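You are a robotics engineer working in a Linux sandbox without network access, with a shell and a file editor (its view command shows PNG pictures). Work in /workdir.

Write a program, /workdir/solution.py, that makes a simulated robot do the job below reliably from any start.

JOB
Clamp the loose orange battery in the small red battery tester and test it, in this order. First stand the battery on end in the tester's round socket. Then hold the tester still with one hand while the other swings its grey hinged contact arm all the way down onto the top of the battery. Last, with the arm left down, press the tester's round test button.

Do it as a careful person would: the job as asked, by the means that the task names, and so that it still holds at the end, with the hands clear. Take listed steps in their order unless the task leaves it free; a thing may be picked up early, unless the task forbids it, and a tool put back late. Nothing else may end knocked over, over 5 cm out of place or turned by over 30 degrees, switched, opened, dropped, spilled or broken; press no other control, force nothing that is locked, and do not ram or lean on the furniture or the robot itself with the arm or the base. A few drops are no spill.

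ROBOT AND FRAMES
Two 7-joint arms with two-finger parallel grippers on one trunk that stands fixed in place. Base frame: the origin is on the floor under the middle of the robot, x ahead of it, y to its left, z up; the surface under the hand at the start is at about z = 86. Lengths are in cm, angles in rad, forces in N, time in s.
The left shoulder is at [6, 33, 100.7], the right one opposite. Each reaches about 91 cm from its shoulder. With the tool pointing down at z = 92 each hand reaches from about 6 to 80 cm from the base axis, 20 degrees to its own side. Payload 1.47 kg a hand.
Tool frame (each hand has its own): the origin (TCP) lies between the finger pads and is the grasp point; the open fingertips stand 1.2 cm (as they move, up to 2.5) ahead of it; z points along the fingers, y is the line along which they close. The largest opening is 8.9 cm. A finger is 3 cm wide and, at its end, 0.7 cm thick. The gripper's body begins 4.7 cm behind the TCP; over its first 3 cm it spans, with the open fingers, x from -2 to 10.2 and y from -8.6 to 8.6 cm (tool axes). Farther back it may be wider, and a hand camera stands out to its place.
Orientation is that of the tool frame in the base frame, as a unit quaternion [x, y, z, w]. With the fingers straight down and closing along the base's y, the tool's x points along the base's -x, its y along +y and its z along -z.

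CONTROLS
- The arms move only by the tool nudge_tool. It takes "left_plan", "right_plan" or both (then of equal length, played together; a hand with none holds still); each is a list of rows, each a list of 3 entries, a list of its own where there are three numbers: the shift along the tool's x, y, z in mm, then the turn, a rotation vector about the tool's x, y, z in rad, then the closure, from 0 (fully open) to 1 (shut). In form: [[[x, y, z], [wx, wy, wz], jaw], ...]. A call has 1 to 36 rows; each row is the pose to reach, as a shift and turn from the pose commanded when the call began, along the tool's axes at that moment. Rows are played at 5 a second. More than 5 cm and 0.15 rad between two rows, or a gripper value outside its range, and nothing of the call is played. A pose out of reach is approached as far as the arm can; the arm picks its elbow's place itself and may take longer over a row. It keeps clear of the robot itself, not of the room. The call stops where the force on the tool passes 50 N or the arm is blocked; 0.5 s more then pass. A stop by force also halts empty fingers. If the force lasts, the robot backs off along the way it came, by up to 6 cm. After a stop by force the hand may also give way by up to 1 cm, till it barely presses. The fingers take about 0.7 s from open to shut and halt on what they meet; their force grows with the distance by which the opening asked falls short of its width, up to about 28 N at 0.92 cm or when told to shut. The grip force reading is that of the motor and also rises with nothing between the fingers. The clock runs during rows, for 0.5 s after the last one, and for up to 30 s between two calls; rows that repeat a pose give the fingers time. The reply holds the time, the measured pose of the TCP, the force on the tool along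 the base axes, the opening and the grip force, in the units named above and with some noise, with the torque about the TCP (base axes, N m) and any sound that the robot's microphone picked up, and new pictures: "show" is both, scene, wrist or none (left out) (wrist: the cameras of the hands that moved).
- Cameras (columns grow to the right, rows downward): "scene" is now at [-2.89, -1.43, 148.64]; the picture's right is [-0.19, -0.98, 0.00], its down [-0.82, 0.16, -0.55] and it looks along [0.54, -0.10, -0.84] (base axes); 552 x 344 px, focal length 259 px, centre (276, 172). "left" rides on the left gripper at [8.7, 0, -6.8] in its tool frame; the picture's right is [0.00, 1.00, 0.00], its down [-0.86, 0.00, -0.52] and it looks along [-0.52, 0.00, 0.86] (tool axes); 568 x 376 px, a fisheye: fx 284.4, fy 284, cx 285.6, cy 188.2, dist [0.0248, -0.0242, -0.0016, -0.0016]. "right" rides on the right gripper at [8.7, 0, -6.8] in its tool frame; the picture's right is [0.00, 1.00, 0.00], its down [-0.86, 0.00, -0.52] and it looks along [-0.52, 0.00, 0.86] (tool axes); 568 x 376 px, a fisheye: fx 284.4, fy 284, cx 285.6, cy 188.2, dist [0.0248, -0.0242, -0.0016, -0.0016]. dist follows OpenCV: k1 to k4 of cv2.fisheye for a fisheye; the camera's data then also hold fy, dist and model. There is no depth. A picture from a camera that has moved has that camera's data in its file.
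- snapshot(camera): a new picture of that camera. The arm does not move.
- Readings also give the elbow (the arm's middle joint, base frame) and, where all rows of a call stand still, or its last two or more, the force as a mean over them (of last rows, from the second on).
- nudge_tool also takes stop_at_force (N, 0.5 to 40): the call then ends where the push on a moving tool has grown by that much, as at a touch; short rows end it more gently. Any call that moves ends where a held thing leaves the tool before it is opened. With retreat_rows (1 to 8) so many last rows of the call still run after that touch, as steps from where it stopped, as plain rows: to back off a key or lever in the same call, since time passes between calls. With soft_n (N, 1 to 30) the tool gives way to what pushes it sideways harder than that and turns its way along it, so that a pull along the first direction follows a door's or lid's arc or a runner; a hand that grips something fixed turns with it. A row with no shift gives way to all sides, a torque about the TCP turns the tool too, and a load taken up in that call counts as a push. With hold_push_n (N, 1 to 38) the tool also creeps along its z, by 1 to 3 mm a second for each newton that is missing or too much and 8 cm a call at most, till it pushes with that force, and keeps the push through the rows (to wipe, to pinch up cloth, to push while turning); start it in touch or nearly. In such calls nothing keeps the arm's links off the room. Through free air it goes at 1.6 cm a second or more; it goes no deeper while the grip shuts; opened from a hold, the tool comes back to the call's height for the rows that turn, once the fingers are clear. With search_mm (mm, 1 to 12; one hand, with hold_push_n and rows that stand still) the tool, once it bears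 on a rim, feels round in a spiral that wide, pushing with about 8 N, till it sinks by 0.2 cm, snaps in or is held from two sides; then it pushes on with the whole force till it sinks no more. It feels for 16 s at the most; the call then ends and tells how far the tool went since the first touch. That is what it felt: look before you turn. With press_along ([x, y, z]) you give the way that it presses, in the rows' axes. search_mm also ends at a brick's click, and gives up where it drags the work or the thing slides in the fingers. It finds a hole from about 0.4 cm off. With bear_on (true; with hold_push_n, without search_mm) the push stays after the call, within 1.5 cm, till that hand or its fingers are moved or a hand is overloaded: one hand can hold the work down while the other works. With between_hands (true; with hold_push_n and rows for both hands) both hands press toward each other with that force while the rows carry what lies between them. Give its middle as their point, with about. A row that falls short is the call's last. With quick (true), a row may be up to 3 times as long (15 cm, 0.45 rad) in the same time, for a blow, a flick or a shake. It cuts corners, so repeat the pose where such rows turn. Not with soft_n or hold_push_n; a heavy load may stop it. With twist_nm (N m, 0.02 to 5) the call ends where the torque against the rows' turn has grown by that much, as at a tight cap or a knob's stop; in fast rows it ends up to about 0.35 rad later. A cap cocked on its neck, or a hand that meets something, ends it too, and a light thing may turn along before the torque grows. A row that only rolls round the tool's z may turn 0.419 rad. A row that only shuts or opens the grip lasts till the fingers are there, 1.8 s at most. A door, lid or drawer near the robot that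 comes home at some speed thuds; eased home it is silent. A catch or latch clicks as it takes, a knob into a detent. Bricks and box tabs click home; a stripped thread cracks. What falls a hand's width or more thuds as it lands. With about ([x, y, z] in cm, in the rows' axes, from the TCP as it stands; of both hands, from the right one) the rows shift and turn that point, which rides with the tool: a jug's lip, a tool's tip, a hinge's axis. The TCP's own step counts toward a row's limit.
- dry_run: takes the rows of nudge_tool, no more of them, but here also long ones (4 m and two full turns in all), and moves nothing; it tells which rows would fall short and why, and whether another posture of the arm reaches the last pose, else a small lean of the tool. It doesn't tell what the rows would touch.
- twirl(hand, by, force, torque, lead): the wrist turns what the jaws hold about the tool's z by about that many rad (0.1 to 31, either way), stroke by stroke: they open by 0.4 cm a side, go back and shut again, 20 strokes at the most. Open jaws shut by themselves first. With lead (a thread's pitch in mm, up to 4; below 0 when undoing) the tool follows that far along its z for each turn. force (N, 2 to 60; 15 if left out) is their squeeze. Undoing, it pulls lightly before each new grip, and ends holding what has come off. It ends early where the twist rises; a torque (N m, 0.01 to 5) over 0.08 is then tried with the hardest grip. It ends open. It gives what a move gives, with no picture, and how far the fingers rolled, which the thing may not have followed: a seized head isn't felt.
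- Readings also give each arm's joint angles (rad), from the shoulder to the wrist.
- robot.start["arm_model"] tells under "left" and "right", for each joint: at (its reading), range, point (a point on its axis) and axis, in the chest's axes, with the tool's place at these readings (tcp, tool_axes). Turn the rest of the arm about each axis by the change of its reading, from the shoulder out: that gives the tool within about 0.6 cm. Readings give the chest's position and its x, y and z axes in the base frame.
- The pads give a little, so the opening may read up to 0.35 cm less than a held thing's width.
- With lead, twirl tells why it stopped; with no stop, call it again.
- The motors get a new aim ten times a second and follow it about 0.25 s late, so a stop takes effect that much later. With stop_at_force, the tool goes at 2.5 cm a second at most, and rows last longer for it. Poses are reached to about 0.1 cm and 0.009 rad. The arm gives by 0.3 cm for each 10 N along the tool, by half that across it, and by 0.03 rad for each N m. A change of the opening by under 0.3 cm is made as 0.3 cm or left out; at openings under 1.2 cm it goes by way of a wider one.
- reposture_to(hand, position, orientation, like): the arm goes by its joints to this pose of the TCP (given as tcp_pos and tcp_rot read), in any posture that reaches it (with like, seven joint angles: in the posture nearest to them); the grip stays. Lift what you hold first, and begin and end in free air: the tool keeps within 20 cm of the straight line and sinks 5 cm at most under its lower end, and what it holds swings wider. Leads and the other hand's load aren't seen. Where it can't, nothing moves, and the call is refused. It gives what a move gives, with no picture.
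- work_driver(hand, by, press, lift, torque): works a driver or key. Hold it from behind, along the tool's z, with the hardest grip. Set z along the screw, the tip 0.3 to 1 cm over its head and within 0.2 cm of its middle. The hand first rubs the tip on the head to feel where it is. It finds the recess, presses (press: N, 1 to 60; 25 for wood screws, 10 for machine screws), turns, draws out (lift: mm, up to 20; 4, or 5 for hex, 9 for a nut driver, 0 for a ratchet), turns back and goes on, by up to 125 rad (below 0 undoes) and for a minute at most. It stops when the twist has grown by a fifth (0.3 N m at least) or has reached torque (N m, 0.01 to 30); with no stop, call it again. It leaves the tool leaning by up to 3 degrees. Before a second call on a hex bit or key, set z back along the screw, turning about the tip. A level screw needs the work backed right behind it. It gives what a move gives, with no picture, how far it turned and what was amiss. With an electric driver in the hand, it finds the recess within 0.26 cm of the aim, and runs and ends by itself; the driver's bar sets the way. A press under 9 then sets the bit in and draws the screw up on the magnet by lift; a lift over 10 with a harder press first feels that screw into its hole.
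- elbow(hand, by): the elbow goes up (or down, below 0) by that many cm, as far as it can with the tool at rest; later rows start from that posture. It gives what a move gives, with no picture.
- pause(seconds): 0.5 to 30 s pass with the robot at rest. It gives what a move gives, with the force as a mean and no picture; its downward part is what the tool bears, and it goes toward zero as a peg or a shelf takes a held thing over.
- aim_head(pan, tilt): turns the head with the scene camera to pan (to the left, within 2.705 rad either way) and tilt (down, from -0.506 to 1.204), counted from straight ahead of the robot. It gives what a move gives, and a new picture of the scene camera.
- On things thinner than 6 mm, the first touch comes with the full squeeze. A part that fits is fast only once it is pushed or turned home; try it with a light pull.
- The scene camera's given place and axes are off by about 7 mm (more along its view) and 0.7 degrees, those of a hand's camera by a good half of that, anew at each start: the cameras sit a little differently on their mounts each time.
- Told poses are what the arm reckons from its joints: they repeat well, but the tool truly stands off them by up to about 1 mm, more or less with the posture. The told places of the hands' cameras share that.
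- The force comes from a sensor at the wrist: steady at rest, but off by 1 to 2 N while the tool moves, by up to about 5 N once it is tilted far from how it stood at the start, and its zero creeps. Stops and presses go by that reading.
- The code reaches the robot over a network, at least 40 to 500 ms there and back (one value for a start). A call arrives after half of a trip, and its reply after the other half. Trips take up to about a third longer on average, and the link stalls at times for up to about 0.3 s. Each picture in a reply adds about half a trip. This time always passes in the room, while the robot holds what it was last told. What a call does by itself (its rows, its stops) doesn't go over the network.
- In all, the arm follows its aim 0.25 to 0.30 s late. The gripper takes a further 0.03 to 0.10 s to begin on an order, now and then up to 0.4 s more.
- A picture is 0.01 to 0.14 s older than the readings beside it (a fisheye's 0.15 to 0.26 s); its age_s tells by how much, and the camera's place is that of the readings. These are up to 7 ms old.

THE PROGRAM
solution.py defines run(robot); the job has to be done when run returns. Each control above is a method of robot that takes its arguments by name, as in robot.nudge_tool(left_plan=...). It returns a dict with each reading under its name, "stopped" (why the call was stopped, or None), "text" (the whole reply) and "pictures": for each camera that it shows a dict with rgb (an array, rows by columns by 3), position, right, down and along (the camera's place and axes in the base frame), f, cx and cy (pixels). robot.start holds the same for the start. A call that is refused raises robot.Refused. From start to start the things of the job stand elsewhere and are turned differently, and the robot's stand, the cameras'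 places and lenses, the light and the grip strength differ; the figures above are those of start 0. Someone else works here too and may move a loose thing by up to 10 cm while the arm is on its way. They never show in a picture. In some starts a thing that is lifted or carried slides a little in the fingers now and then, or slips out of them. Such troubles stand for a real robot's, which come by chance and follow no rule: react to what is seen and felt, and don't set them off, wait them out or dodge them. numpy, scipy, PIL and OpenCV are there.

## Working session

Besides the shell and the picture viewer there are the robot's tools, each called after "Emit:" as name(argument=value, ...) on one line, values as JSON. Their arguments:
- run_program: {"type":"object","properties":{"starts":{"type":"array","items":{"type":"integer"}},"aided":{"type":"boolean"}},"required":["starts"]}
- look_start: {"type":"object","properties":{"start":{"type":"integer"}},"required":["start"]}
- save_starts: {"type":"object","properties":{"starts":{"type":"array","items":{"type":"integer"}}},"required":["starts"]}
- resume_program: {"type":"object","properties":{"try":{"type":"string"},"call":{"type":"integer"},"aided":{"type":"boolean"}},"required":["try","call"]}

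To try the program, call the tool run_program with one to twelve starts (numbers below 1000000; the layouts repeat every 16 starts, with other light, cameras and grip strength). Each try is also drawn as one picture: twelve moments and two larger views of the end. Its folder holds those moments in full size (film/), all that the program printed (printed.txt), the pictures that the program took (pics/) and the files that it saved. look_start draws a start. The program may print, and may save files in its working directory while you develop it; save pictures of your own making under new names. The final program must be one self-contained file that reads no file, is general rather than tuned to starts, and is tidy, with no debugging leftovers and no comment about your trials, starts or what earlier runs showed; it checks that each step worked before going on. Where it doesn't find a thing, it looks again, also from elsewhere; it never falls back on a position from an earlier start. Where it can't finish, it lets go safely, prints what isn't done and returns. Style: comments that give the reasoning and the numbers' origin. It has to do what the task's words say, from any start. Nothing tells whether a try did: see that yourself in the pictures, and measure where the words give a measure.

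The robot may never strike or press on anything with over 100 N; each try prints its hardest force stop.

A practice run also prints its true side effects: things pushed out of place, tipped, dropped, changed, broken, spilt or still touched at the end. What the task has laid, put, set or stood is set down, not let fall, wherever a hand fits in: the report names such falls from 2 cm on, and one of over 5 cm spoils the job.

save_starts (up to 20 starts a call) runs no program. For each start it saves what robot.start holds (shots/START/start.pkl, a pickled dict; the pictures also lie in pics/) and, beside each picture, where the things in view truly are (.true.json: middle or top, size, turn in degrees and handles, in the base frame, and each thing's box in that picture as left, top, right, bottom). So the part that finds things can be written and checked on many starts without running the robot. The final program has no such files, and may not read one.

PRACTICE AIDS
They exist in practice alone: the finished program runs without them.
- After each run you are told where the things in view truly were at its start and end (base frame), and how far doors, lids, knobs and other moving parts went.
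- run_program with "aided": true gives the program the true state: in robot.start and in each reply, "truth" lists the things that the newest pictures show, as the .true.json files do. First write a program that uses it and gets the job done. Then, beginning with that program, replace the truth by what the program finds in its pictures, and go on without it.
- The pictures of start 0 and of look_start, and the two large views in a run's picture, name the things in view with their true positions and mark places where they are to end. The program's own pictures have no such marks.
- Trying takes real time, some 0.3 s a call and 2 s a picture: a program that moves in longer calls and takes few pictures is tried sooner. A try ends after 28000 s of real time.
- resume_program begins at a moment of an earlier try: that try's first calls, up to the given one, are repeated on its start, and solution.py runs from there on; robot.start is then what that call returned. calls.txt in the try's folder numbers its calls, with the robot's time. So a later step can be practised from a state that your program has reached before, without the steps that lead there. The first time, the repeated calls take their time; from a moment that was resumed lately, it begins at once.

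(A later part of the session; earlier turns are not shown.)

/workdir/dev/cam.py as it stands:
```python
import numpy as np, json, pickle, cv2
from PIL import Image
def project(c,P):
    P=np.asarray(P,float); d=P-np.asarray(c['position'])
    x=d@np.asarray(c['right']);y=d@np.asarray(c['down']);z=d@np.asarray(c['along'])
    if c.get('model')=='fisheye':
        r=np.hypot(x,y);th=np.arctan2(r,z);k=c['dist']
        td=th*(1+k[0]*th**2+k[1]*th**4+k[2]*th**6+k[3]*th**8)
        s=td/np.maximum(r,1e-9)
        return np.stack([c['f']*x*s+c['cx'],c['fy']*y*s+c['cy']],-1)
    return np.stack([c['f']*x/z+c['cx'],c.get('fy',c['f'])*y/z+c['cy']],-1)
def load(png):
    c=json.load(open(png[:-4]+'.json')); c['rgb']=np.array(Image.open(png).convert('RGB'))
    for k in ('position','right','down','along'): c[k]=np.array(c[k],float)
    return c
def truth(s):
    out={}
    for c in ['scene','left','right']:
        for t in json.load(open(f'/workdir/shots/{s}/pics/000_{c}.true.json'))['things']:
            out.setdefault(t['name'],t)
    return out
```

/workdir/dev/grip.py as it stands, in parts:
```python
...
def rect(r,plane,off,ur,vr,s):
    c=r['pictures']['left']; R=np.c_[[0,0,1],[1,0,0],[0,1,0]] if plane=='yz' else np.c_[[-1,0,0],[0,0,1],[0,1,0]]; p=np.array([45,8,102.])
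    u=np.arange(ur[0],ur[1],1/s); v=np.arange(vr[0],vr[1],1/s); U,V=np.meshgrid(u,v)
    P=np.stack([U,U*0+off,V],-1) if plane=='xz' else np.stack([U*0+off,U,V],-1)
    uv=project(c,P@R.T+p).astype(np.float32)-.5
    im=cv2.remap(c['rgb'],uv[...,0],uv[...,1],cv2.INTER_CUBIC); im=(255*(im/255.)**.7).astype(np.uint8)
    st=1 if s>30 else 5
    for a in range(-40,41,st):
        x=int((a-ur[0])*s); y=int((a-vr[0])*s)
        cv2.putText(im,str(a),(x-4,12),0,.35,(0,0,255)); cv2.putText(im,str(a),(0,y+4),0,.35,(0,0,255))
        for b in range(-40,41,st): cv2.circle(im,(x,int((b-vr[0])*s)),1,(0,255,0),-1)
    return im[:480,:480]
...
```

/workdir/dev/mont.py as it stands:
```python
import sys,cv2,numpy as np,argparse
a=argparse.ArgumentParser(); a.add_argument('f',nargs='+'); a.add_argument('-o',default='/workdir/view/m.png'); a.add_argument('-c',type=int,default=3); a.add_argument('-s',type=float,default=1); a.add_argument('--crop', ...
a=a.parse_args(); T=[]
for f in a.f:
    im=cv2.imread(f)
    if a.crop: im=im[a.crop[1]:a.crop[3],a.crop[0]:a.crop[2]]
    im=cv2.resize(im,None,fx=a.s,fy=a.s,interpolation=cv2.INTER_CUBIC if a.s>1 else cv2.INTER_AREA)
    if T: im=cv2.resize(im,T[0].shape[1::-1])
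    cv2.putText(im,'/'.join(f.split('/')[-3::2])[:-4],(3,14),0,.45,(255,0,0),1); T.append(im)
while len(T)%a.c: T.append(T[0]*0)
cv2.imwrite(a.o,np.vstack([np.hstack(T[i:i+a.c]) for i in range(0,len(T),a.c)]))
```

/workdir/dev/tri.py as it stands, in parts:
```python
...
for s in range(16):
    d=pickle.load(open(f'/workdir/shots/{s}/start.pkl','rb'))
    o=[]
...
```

Emit:
run_program(starts=[0], aided=true)

```text
start 0: the program ran to its end; ended at 117 s after 71 calls; force stops 0; side effects: none; picture: runs/004_start0/film.png
truly, at the start (base frame, cm): rechargeable battery middle [37.5, 7.0, 86.7], turned -90.0 degrees; tester slot top [42.2, -5.6, 87.9], turned -167.0 degrees; battery tester middle [39.0, -7.1, 90.2], turned -167.0 degrees; battery tester contact arm middle [42.7, -7.8, 95.6], turned to 95.0 degrees (shut 0.0, open 95.0); battery tester test button middle [36.7, -6.1, 87.7], slid to -0.0 (shut 0.0, open 0.2); rechargeable battery middle [34.5, -30.0, 86.7], turned -90.0 degrees; checked tea towel middle [62.7, 19.8, 86.1], its own corners [[50.5, 32.3, 86.1], [50.0, 8.5, 86.1], [74.1, 7.8, 86.1], [74.6, 31.7, 86.1]], 100% lying open; rolled socks middle [53.5, -42.0, 88.3]
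truly, at the end (base frame, cm): rechargeable battery middle [39.4, 2.5, 86.7], turned -160.0 degrees; tester slot top [42.2, -5.5, 87.9], turned -167.0 degrees; battery tester middle [38.9, -7.1, 90.2], turned -167.0 degrees; battery tester contact arm middle [42.1, -5.2, 93.5], turned to 4.6 degrees (shut 0.0, open 95.0); battery tester test button middle [36.7, -6.1, 87.7], slid to -0.0 (shut 0.0, open 0.2); rechargeable battery middle [34.5, -30.0, 86.7], turned -90.0 degrees; rolled socks middle [53.5, -42.0, 88.3]; rolled socks middle [62.5, -42.0, 88.6]; press stud middle [54.0, -55.8, 86.6], turned -90.0 degrees; checked tea towel middle [62.7, 19.8, 86.1], its own corners [[50.5, 32.3, 86.1], [50.0, 8.5, 86.1], [74.1, 7.8, 86.1], [74.6, 31.7, 86.1]], 100% lying open
truly, parts that move: battery tester contact arm turns from 0 (shut) to 95 (open) degrees: 95 at the start, 4.6 to 95 on the way, 4.6 at the end; battery tester test button slides from 0 (shut) to 2 (open) mm: -0 at the start, -0 to 1.9 on the way, -0 at the end; middle bench drawer slides from 0 (shut) to 328 (open) mm: 0 at the start, 0 to 0 on the way, 0 at the end; left bench drawer slides from 0 (shut) to 328 (open) mm: 0 at the start, 0 to 0 on the way, 0 at the end; battery charger power switch slides from 0 (shut) to 12 (open) mm: 0 at the start, 0 to 0 on the way, 0 at the end; battery charger fast switch slides from 0 (shut) to 12 (open) mm: 0 at the start, 0 to 0 on the way, 0 at the end; wind-up lantern power switch slides from 0 (shut) to 12 (open) mm: -0 at the start, -0 to -0 on the way, -0 at the end; battery charger contact arm turns from 0 (shut) to 95 (open) degrees: 95 at the start, 95 to 95 on the way, 95 at the end
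 [ 0.1   0.03 -0.38] F [-0.8 -0.7  2.6] gap 0.0 q [ 1.09  0.09 -0.19  2.13 -0.35  1.22  0.84] None ["right joints allow a turn about the tool's z of: [2.094, -3.84]", 'heard: click']
  truth [('battery', [39.4, 2.5, 86.7], 90, -160.0, None), (' tester', [38.9, -7.1, 90.2], 0, -167.0, None), ('act arm', [42.1, -5.2, 93.5], None, None, 4.6), (' button', [36.7, -6.1, 87.5], None, None, 0.19)]
press t 105.3 right [36.73 -5.69 90.11] err [ 0.1   0.04 -0.35] F [-0.5 -0.8  2.6] gap 0.0 q [ 1.09  0.09 -0.19  2.13 -0.35  1.22  0.84] stopped in row 3 (right hand): the force on the tool changed by as much as was asked; the commanded pose now lies on the row's line, as far along as the tool got ["right joints allow a turn about the tool's z of: [2.094, -3.84]", "stopped in row 3 (right hand): the force on the tool changed by as much as was asked; the commanded pose now lies on the row's line, as far along as the tool got"]
  truth [('battery', [39.4, 2.5, 86.7], 90, -160.0, None), (' tester', [38.9, -7.1, 90.2], 0, -167.0, None), ('act arm', [42.1, -5.2, 93.5], None, None, 4.6), (' button', [36.7, -6.1, 87.5], None, None, 0.17)]
press t 107.5 right [36.73 -5.69 90.1 ] err [ 0.1   0.04 -0.36] F [-0.5 -1.   2.3] gap 0.0 q [ 1.09  0.09 -0.19  2.13 -0.35  1.22  0.84] stopped in row 3 (right hand): the force on the tool changed by as much as was asked; the commanded pose now lies on the row's line, as far along as the tool got ["right joints allow a turn about the tool's z of: [2.094, -3.84]", "stopped in row 3 (right hand): the force on the tool changed by as much as was asked; the commanded pose now lies on the row's line, as far along as the tool got"]
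  truth [('battery', [39.4, 2.5, 86.7], 90, -160.0, None), (' tester', [38.9, -7.1, 90.2], 0, -167.0, None), ('act arm', [42.1, -5.2, 93.5], None, None, 4.6), (' button', [36.7, -6.1, 87.5], None, None, 0.18)]
  truth [('battery', [39.4, 2.5, 86.7], 90, -160.0, None), (' tester', [38.9, -7.1, 90.2], 0, -167.0, None), ('act arm', [42.1, -5.2, 93.5], None, None, 4.6), (' button', [36.7, -6.1, 87.5], None, None, 0.18)]
off t 110.3 right [35.64 -1.65 99.41] err None F [ 0.  -0.1 -0.2] gap 0.0 q [ 1.11  0.08 -0.13  1.86 -0.3   1.5   0.81] None ["right joints allow a turn about the tool's z of: [2.269, -3.84]"]
  truth [('battery', [39.4, 2.5, 86.7], 90, -160.0, None), (' tester', [38.9, -7.1, 90.2], 0, -167.0, None), ('act arm', [42.1, -5.2, 93.5], None, None, 4.6), (' button', [36.7, -6.1, 87.7], None, None, -0.0)]
park True
```

```bash
cd /workdir; sed -E "s/\"(left|right) joints allow[^\"]*\",? ?//g; s/: the force on the tool changed.*got( \[|\")/ FORCE /; s/, None//g" runs/004_start0/printed.txt | cut -c1-230 | head -64
```

```text
left 1.274527314784423 0.5282438933555489
right 0.8401855104255396 0.24427719089861194
park True
plan 0.8401855104255396 [ 1.29 -0.18 -0.02  2.2  -1.09  1.09  1.81] [ 1.27  0.13 -0.03  2.34 -1.38  0.91  2.3 ]
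goto t 7.8 right [ 35.09   7.05 106.98] err [-0.02  0.05 -0.02] F [ 0.3  0.2 -0.9] gap 8.89 q [ 1.26 -0.18  0.01  2.2  -1.08  1.08  1.8 ] True []
pre t 9.7 right [35.18  6.94 93.78] err None F [ 0.2  0.  -0.9] gap 3.38 q [ 1.21  0.01  0.03  2.33 -1.29  0.94  2.16] None []
  truth [('battery', [37.5, 7.0, 86.7], 90, -90.0), (' tester', [39.0, -7.1, 90.2], 0, -167.0), ('act arm', [42.7, -7.8, 95.6], 95.0), (' button', [36.7, -6.1, 87.7], -0.0)]
pre t 11.7 right [35.09  6.89 89.64] err [-0.02 -0.11 -0.07] F [ 0.2  0.4 -0.8] gap 3.38 q [ 1.21  0.11  0.04  2.34 -1.36  0.92  2.27] None []
touch t 14.4 right [35.1   7.04 88.61] err [-0.01  0.04 -0.1 ] F [ 0.4  0.5 -0.3] gap 3.38 q [ 1.2   0.13  0.04  2.35 -1.4   0.91  2.31] stopped in row 9 (right hand) FORCE ]
still t 15.9 right [35.1   7.04 88.61] err [-0.01  0.04 -0.1 ] F [ 0.2  0.5 -0.7] gap 3.38 q [ 1.2   0.13  0.04  2.35 -1.4   0.91  2.31] None []
up t 17.0 right [35.1   7.05 88.73] err [-0.01  0.05  0.02] F [ 0.1  0.2 -1.1] gap 3.38 q [ 1.2   0.13  0.04  2.35 -1.39  0.91  2.3 ] None []
grip t 18.7 right [35.1   7.06 88.73] err [-0.01  0.06  0.02] F [ 0.1  0.5 -1.1] gap 1.37 q [ 1.2   0.13  0.04  2.35 -1.39  0.91  2.3 ] 1.37 []
  truth [('battery', [37.5, 7.1, 86.7], 90, -91.0), (' tester', [39.0, -7.1, 90.2], 0, -167.0), ('act arm', [42.7, -7.8, 95.6], 95.0), (' button', [36.7, -6.1, 87.7], -0.0)]
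lift t 20.5 right [35.12  6.97 93.76] err None F [ 0.   0.4 -1.6] gap 1.37 q [ 1.2   0.01  0.05  2.34 -1.29  0.94  2.15] None []
  truth [('battery', [37.5, 7.0, 91.7], 90, -91.0), (' tester', [39.0, -7.1, 90.2], 0, -167.0), ('act arm', [42.7, -7.8, 95.6], 95.0), (' button', [36.7, -6.1, 87.7], -0.0)]
plan 0.24427719089861194 [ 1.17  0.25 -0.28  1.5  -0.41  1.79 -0.92] [ 1.16  0.3  -0.27  1.78 -0.4   1.48 -0.8 ]
goto t 27.1 right [ 41.8   -3.61 106.96] err [ 0.01  0.02 -0.04] F [-0.3 -0.1 -0.8] gap 1.37 q [ 1.11  0.24 -0.21  1.5  -0.42  1.79 -0.91] True []
  truth [('battery', [42.3, -5.6, 104.6], 1, -61.0), (' tester', [39.0, -7.1, 90.2], 0, -167.0), ('act arm', [42.7, -7.8, 95.6], 95.0), (' button', [36.7, -6.1, 87.7], -0.0)]
hover t 29.3 right [41.74 -3.65 96.24] err None F [-0.2 -0.1 -0.4] gap 1.37 q [ 1.09  0.27 -0.18  1.76 -0.42  1.52 -0.79] None []
hover t 30.8 right [41.75 -3.67 94.89] err [ 0.04 -0.05  0.29] F [-0.1 -0.2 -0.7] gap 1.37 q [ 1.08  0.29 -0.18  1.77 -0.41  1.5  -0.78] None []
  truth [('battery', [42.2, -5.6, 92.6], 1, -61.0), (' tester', [39.0, -7.1, 90.2], 0, -167.0), ('act arm', [42.7, -7.8, 95.6], 95.0), (' button', [36.7, -6.1, 87.7], -0.0)]
in t 32.9 right [41.72 -3.66 94.67] err [ 0.01 -0.04  0.07] F [-0.1 -0.4  0.2] gap 1.37 q [ 1.08  0.29 -0.18  1.77 -0.41  1.5  -0.78] stopped in row 4 (right hand) FORCE ]
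  truth [('battery', [42.2, -5.6, 92.3], 1, -61.0), (' tester', [39.0, -7.1, 90.2], 0, -167.0), ('act arm', [42.7, -7.8, 95.6], 95.0), (' button', [36.7, -6.1, 87.7], -0.0)]
open t 35.1 right [41.73 -3.66 94.67] err [ 0.02 -0.04  0.07] F [-0.1 -0.4 -0.2] gap 2.36 q [ 1.08  0.29 -0.18  1.77 -0.41  1.5  -0.78] 2.36 []
  truth [('battery', [42.0, -4.7, 91.8], 23, -62.0), (' tester', [39.0, -7.1, 90.2], 0, -167.0), ('act arm', [42.7, -7.8, 95.6], 95.0), (' button', [36.7, -6.1, 87.7], -0.0)]
  truth [('battery', [42.0, -4.7, 91.8], 23, -62.0), (' tester', [39.0, -7.1, 90.2], 0, -167.0), ('act arm', [42.7, -7.8, 95.6], 95.0), (' button', [36.7, -6.1, 87.7], -0.0)]
park True
pair 2.9685209292236223 [3.36]
plan 0.9469826936315517 [ 1.04 -0.81 -0.14  2.56 -0.51  1.02 -2.26] [ 0.94 -0.59 -0.22  2.79 -0.72  0.57 -2.09]
goto t 45.1 right [ 33.3  -10.73 106.96] err [ 0.03  0.   -0.04] F [ 0.1  0.4 -0.3] gap 2.36 q [ 1.04 -0.8  -0.14  2.56 -0.51  1.02 -2.26] True []
  truth [('battery', [42.0, -4.7, 91.8], 23, -62.0), (' tester', [39.0, -7.1, 90.2], 0, -167.0), ('act arm', [42.7, -7.8, 95.6], 95.0), (' button', [36.7, -6.1, 87.7], -0.0)]
hold t 49.2 right [ 35.7  -10.14  94.19] err [-0.01  0.03  0.02] F [ 0.2  0.3 -0.7] gap 4.14 q [ 0.93 -0.59 -0.21  2.79 -0.7   0.56 -2.12] None []
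hold t 51.1 right [ 35.66 -10.16  94.18] err [-0.05  0.01  0.01] F [ 0.1 -0.1 -0.3] gap 2.01 q [ 0.93 -0.59 -0.21  2.79 -0.7   0.56 -2.12] 2.01 []
  truth [('battery', [41.9, -4.7, 91.8], 23, -61.0), (' tester', [38.9, -7.1, 90.3], 0, -167.0), ('act arm', [42.7, -7.8, 95.6], 94.9), (' button', [36.7, -6.1, 87.7], -0.0)]
plan 0.9517511112367797 [ 0.77  0.68 -0.21  0.8   0.48  1.95  0.93] [ 0.87  0.37 -0.27  1.58  0.41  1.52  0.74]
goto t 56.5 left [ 44.6   -9.39 107.  ] err [0.04 0.   0.  ] F [-0.2  0.3  0. ] gap 8.89 q [ 0.79  0.67 -0.25  0.82  0.5   1.94  0.92] True []
behind t 60.7 left [44.51 -9.34 98.43] err [-0.05  0.05 -0.03] F [-0.8  0.2  0.6] gap 0.0 q [ 0.81  0.6  -0.19  1.18  0.43  1.67  0.84] None []
  truth [('battery', [41.9, -4.7, 91.8], 23, -61.0), (' tester', [38.9, -7.1, 90.3], 0, -167.0), ('act arm', [42.7, -7.7, 95.6], 95.0), (' button', [36.6, -6.1, 87.7], -0.0)]
  truth [('battery', [41.9, -4.7, 91.8], 23, -61.0), (' tester', [38.9, -7.1, 90.3], 0, -167.0), ('act arm', [42.7, -7.7, 95.6], 95.0), (' button', [36.6, -6.1, 87.7], -0.0)]
swing t 64.8 left [42.41 -7.15 99.78] err [ 0.02 -0.01  0.02] F [-0.3  0.   0. ] gap 0.0 q [ 0.83  0.46 -0.2   1.35  0.42  1.63  0.82] None []
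[ 0.   0.3 -0.2]
  truth [('battery', [41.9, -4.7, 91.8], 23, -61.0), (' tester', [38.9, -7.1, 90.3], 0, -167.0), ('act arm', [42.4, -6.7, 95.5], 69.5), (' button', [36.6, -6.1, 87.7], -0.0)]
swing t 67.4 left [41.94 -5.46 98.65] err [-0.06  0.02 -0.04] F [-0.4  0.   0.5] gap 0.0 q [ 0.82  0.41 -0.21  1.46  0.41  1.59  0.79] None []
[-0.5 -0.5 -0.1]
  truth [('battery', [41.9, -4.7, 91.8], 23, -61.0), (' tester', [38.9, -7.1, 90.3], 0, -167.0), ('act arm', [42.2, -5.8, 94.8], 39.3), (' button', [36.6, -6.1, 87.7], -0.0)]
swing t 70.0 left [41.82 -4.7  97.31] err [ 0.04 -0.15  0.41] F [-2.5 -0.2  7.2] gap 0.0 q [ 0.82  0.39 -0.21  1.52  0.4   1.54  0.77] None []
[ 0.2  0.7 -0.4]
  truth [('battery', [41.9, -4.6, 91.7], 26, -61.0), (' tester', [38.9, -7.1, 90.2], 0, -167.0), ('act arm', [42.1, -5.3, 94.0], 16.7), (' button', [36.7, -6.1, 87.7], -0.0)]
down t 72.3 left [41.82 -4.69 97.24] err [ 0.22 -0.91  1.01] F [-0.9 -0.3  2.3] gap 0.0 q [ 0.82  0.39 -0.21  1.52  0.4   1.54  0.77] stopped in row 4 (left hand) FORCE ]
  truth [('battery', [41.9, -4.6, 91.7], 28, -61.0), (' tester', [38.9, -7.1, 90.2], 0, -167.0), ('act arm', [42.1, -5.3, 93.9], 15.0), (' button', [36.7, -6.1, 87.7], -0.0)]
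down t 74.7 left [41.82 -4.67 97.21] err [ 0.22 -0.89  0.98] F [-0.9 -0.5  2.3] gap 0.0 q [ 0.82  0.39 -0.2   1.52  0.4   1.54  0.77] stopped in row 5 (left hand) FORCE ]
  truth [('battery', [41.9, -4.5, 91.7], 29, -61.0), (' tester', [38.9, -7.1, 90.2], 0, -167.0), ('act arm', [42.1, -5.3, 93.9], 14.5), (' button', [36.7, -6.1, 87.7], -0.0)]
  truth [('battery', [41.8, -4.2, 91.6], 41, -60.0), (' tester', [38.9, -7.1, 90.2], 0, -167.0), ('act arm', [42.1, -5.2, 93.7], 8.6), (' button', [36.7, -6.1, 87.7], -0.0)]
  truth [('battery', [41.7, -4.1, 91.5], 47, -66.0), (' tester', [38.9, -7.1, 90.3], 0, -167.0), ('act arm', [42.1, -5.2, 93.6], 6.6), (' button', [36.7, -6.1, 87.7], -0.0)]
park True
park True
plan 0.1602260043277387 [ 1.21  0.08 -0.23  1.66 -0.3   1.71  0.76] [ 1.16  0.09 -0.27  2.13 -0.34  1.23  0.83]
goto t 95.4 right [ 35.62  -1.57 107.02] err [-0.06  0.04  0.02] F [ 0.1  0.2 -0.4] gap 4.14 q [ 1.17  0.08 -0.18  1.66 -0.3   1.71  0.76] True []
  truth [('battery', [39.4, 2.5, 86.7], 90, -160.0), (' tester', [38.9, -7.1, 90.2], 0, -167.0), ('act arm', [42.1, -5.2, 93.5], 4.6), (' button', [36.7, -6.1, 87.7], -0.0)]
press t 103.2 right [36.73 -5.7  90.08] err [ 0.1   0.03 -0.38] F [-0.8 -0.7  2.6] gap 0.0 q [ 1.09  0.09 -0.19  2.13 -0.35  1.22  0.84] None ['heard: click']
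  truth [('battery', [39.4, 2.5, 86.7], 90, -160.0), (' tester', [38.9, -7.1, 90.2], 0, -167.0), ('act arm', [42.1, -5.2, 93.5], 4.6), (' button', [36.7, -6.1, 87.5], 0.19)]
press t 105.3 right [36.73 -5.69 90.11] err [ 0.1   0.04 -0.35] F [-0.5 -0.8  2.6] gap 0.0 q [ 1.09  0.09 -0.19  2.13 -0.35  1.22  0.84] stopped in row 3 (right hand) FORCE ]
  truth [('battery', [39.4, 2.5, 86.7], 90, -160.0), (' tester', [38.9, -7.1, 90.2], 0, -167.0), ('act arm', [42.1, -5.2, 93.5], 4.6), (' button', [36.7, -6.1, 87.5], 0.17)]
press t 107.5 right [36.73 -5.69 90.1 ] err [ 0.1   0.04 -0.36] F [-0.5 -1.   2.3] gap 0.0 q [ 1.09  0.09 -0.19  2.13 -0.35  1.22  0.84] stopped in row 3 (right hand) FORCE ]
```

```bash
cd /workdir; ls runs/004_start0/pics/*.png | xargs -n1 basename | tr '\n' ' '; F=($(ls runs/004_start0/pics/*.png)); python dev/mont.py ${F[3]} ${F[4]} ${F[7]} ${F[11]} ${F[13]} ${F[16]} ${F[21]} ${F[22]} ${F[23]} -c 3 -s 0.9
```

```text
000_left.png 000_right.png 000_scene.png 005_right.png 012_right.png 015_right.png 019_right.png 022_right.png 025_right.png 027_right.png 029_right.png 036_right.png 040_right.png 045_left.png 046_scene.png 048_left.png 051_left.png 053_left.png 055_left.png 058_left.png 060_left.png 061_right.png 074_right.png 077_right.png 079_right.png 081_right.png 082_scene.png 084_right.png 
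```

View /workdir/view/m.png

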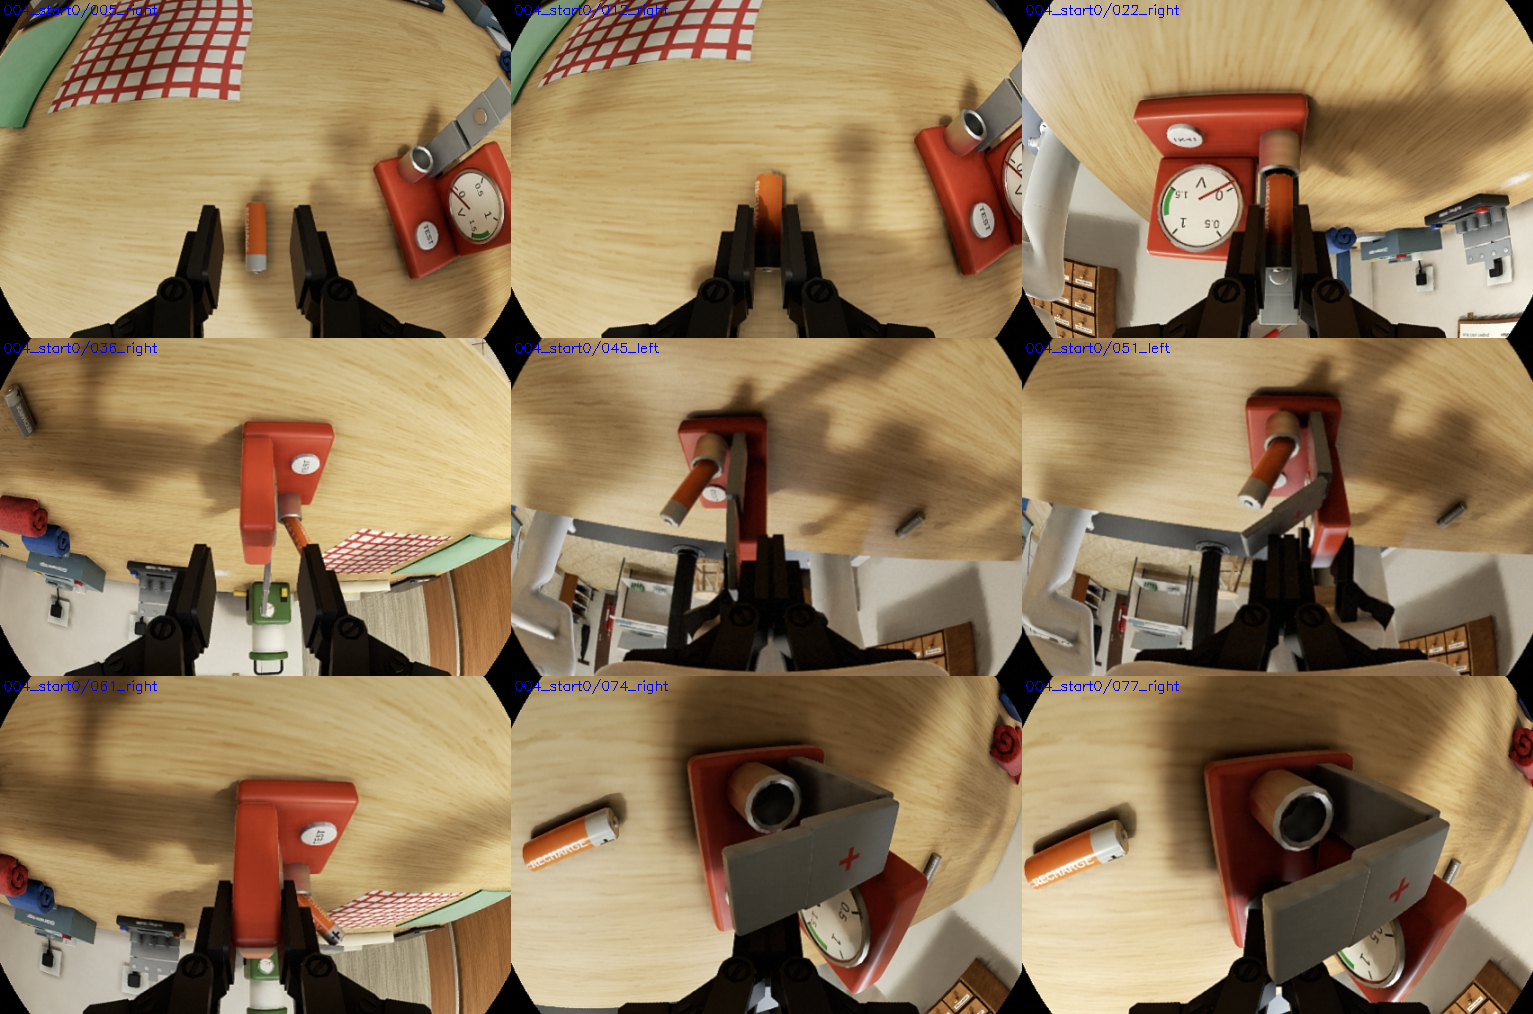

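```bash
cd /workdir/dev; cat > col.py <<'E'
from cam import *
from scipy.spatial.transform import Rotation as Rot
np.set_printoptions(precision=2,suppress=True,linewidth=200)
A={}
for s in range(16):
    d=pickle.load(open(f'/workdir/shots/{s}/start.pkl','rb')); t=truth(s)
    b=np.array(t['rechargeable battery']['centre']); c0=np.array(t['battery tester']['centre']); R=Rot.from_euler('z',t['battery tester']['yaw'],degrees=True).as_matrix()
    for n,c in d['pictures'].items():
        rgb=cv2.GaussianBlur(c['rgb'].astype(np.float32),(0,0),.7); hsv=cv2.cvtColor(rgb/255,cv2.COLOR_RGB2HSV); hsv[...,0]=(hsv[...,0]+180)%360-180
        def patch(P,h):
            u,v=project(c,P).astype(int)
            if not(h<u<540 and h<v<330): return None
            return np.c_[hsv[v-h:v+h+1,u-h:u+h+1].reshape(-1,3),(rgb[...,0]-rgb[...,1])[v-h:v+h+1,u-h:u+h+1].ravel()]
        p=patch(b+[.5,0,0],8)
        if p is not None: A.setdefault(('orange',n=='scene'),[]).append(np.median(p[np.argsort(-p[:,3])[:(25 if n=='scene' else 80)]],0))
        p=patch(c0,12)
        if p is not None and (p[:,3]>70).sum()>20:
            p=p[p[:,3]>70]; A.setdefault(('red',n=='scene'),[]).append(np.median(p,0))
        for o in ([0,10,0],[-5,20,0],[-8,-20,0]):
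            p=patch(b+o,3)
            if p is not None: A.setdefault(('wood',n=='scene'),[]).append(np.median(p,0))
for k in sorted(A): print(k,*np.percentile(A[k],[0,10,50,90,100],axis=0).T)
E
python col.py
```

```text
('orange', False) [19.99 20.93 22.61 25.45 26.72] [0.74 0.77 0.8  0.83 0.84] [0.67 0.69 0.78 0.87 0.98] [ 79.61  85.64  95.72 111.62 117.43]
('orange', True) [20.87 21.66 23.47 25.29 27.48] [0.71 0.71 0.75 0.77 0.79] [0.64 0.68 0.75 0.83 0.85] [70.77 79.18 86.92 92.44 93.15]
('red', False) [ 8.41  8.89  9.91 11.4  12.12] [0.73 0.75 0.8  0.87 0.89] [0.4  0.46 0.6  0.71 0.74] [ 74.05  83.33  97.79 109.05 116.48]
('red', True) [ 9.56  9.7  10.81 11.82 12.7 ] [0.76 0.76 0.79 0.81 0.84] [0.49 0.54 0.59 0.73 0.76] [ 82.84  87.77  94.71 114.21 120.65]
('wood', False) [30.36 31.99 36.82 40.85 48.6 ] [0.34 0.39 0.48 0.57 0.62] [0.4  0.57 0.74 0.85 1.  ] [12.36 24.83 33.74 43.67 52.25]
('wood', True) [13.22 32.68 36.16 39.36 41.32] [0.35 0.44 0.49 0.58 0.78] [0.49 0.57 0.73 0.81 0.87] [22.95 29.86 34.13 42.51 78.87]
```

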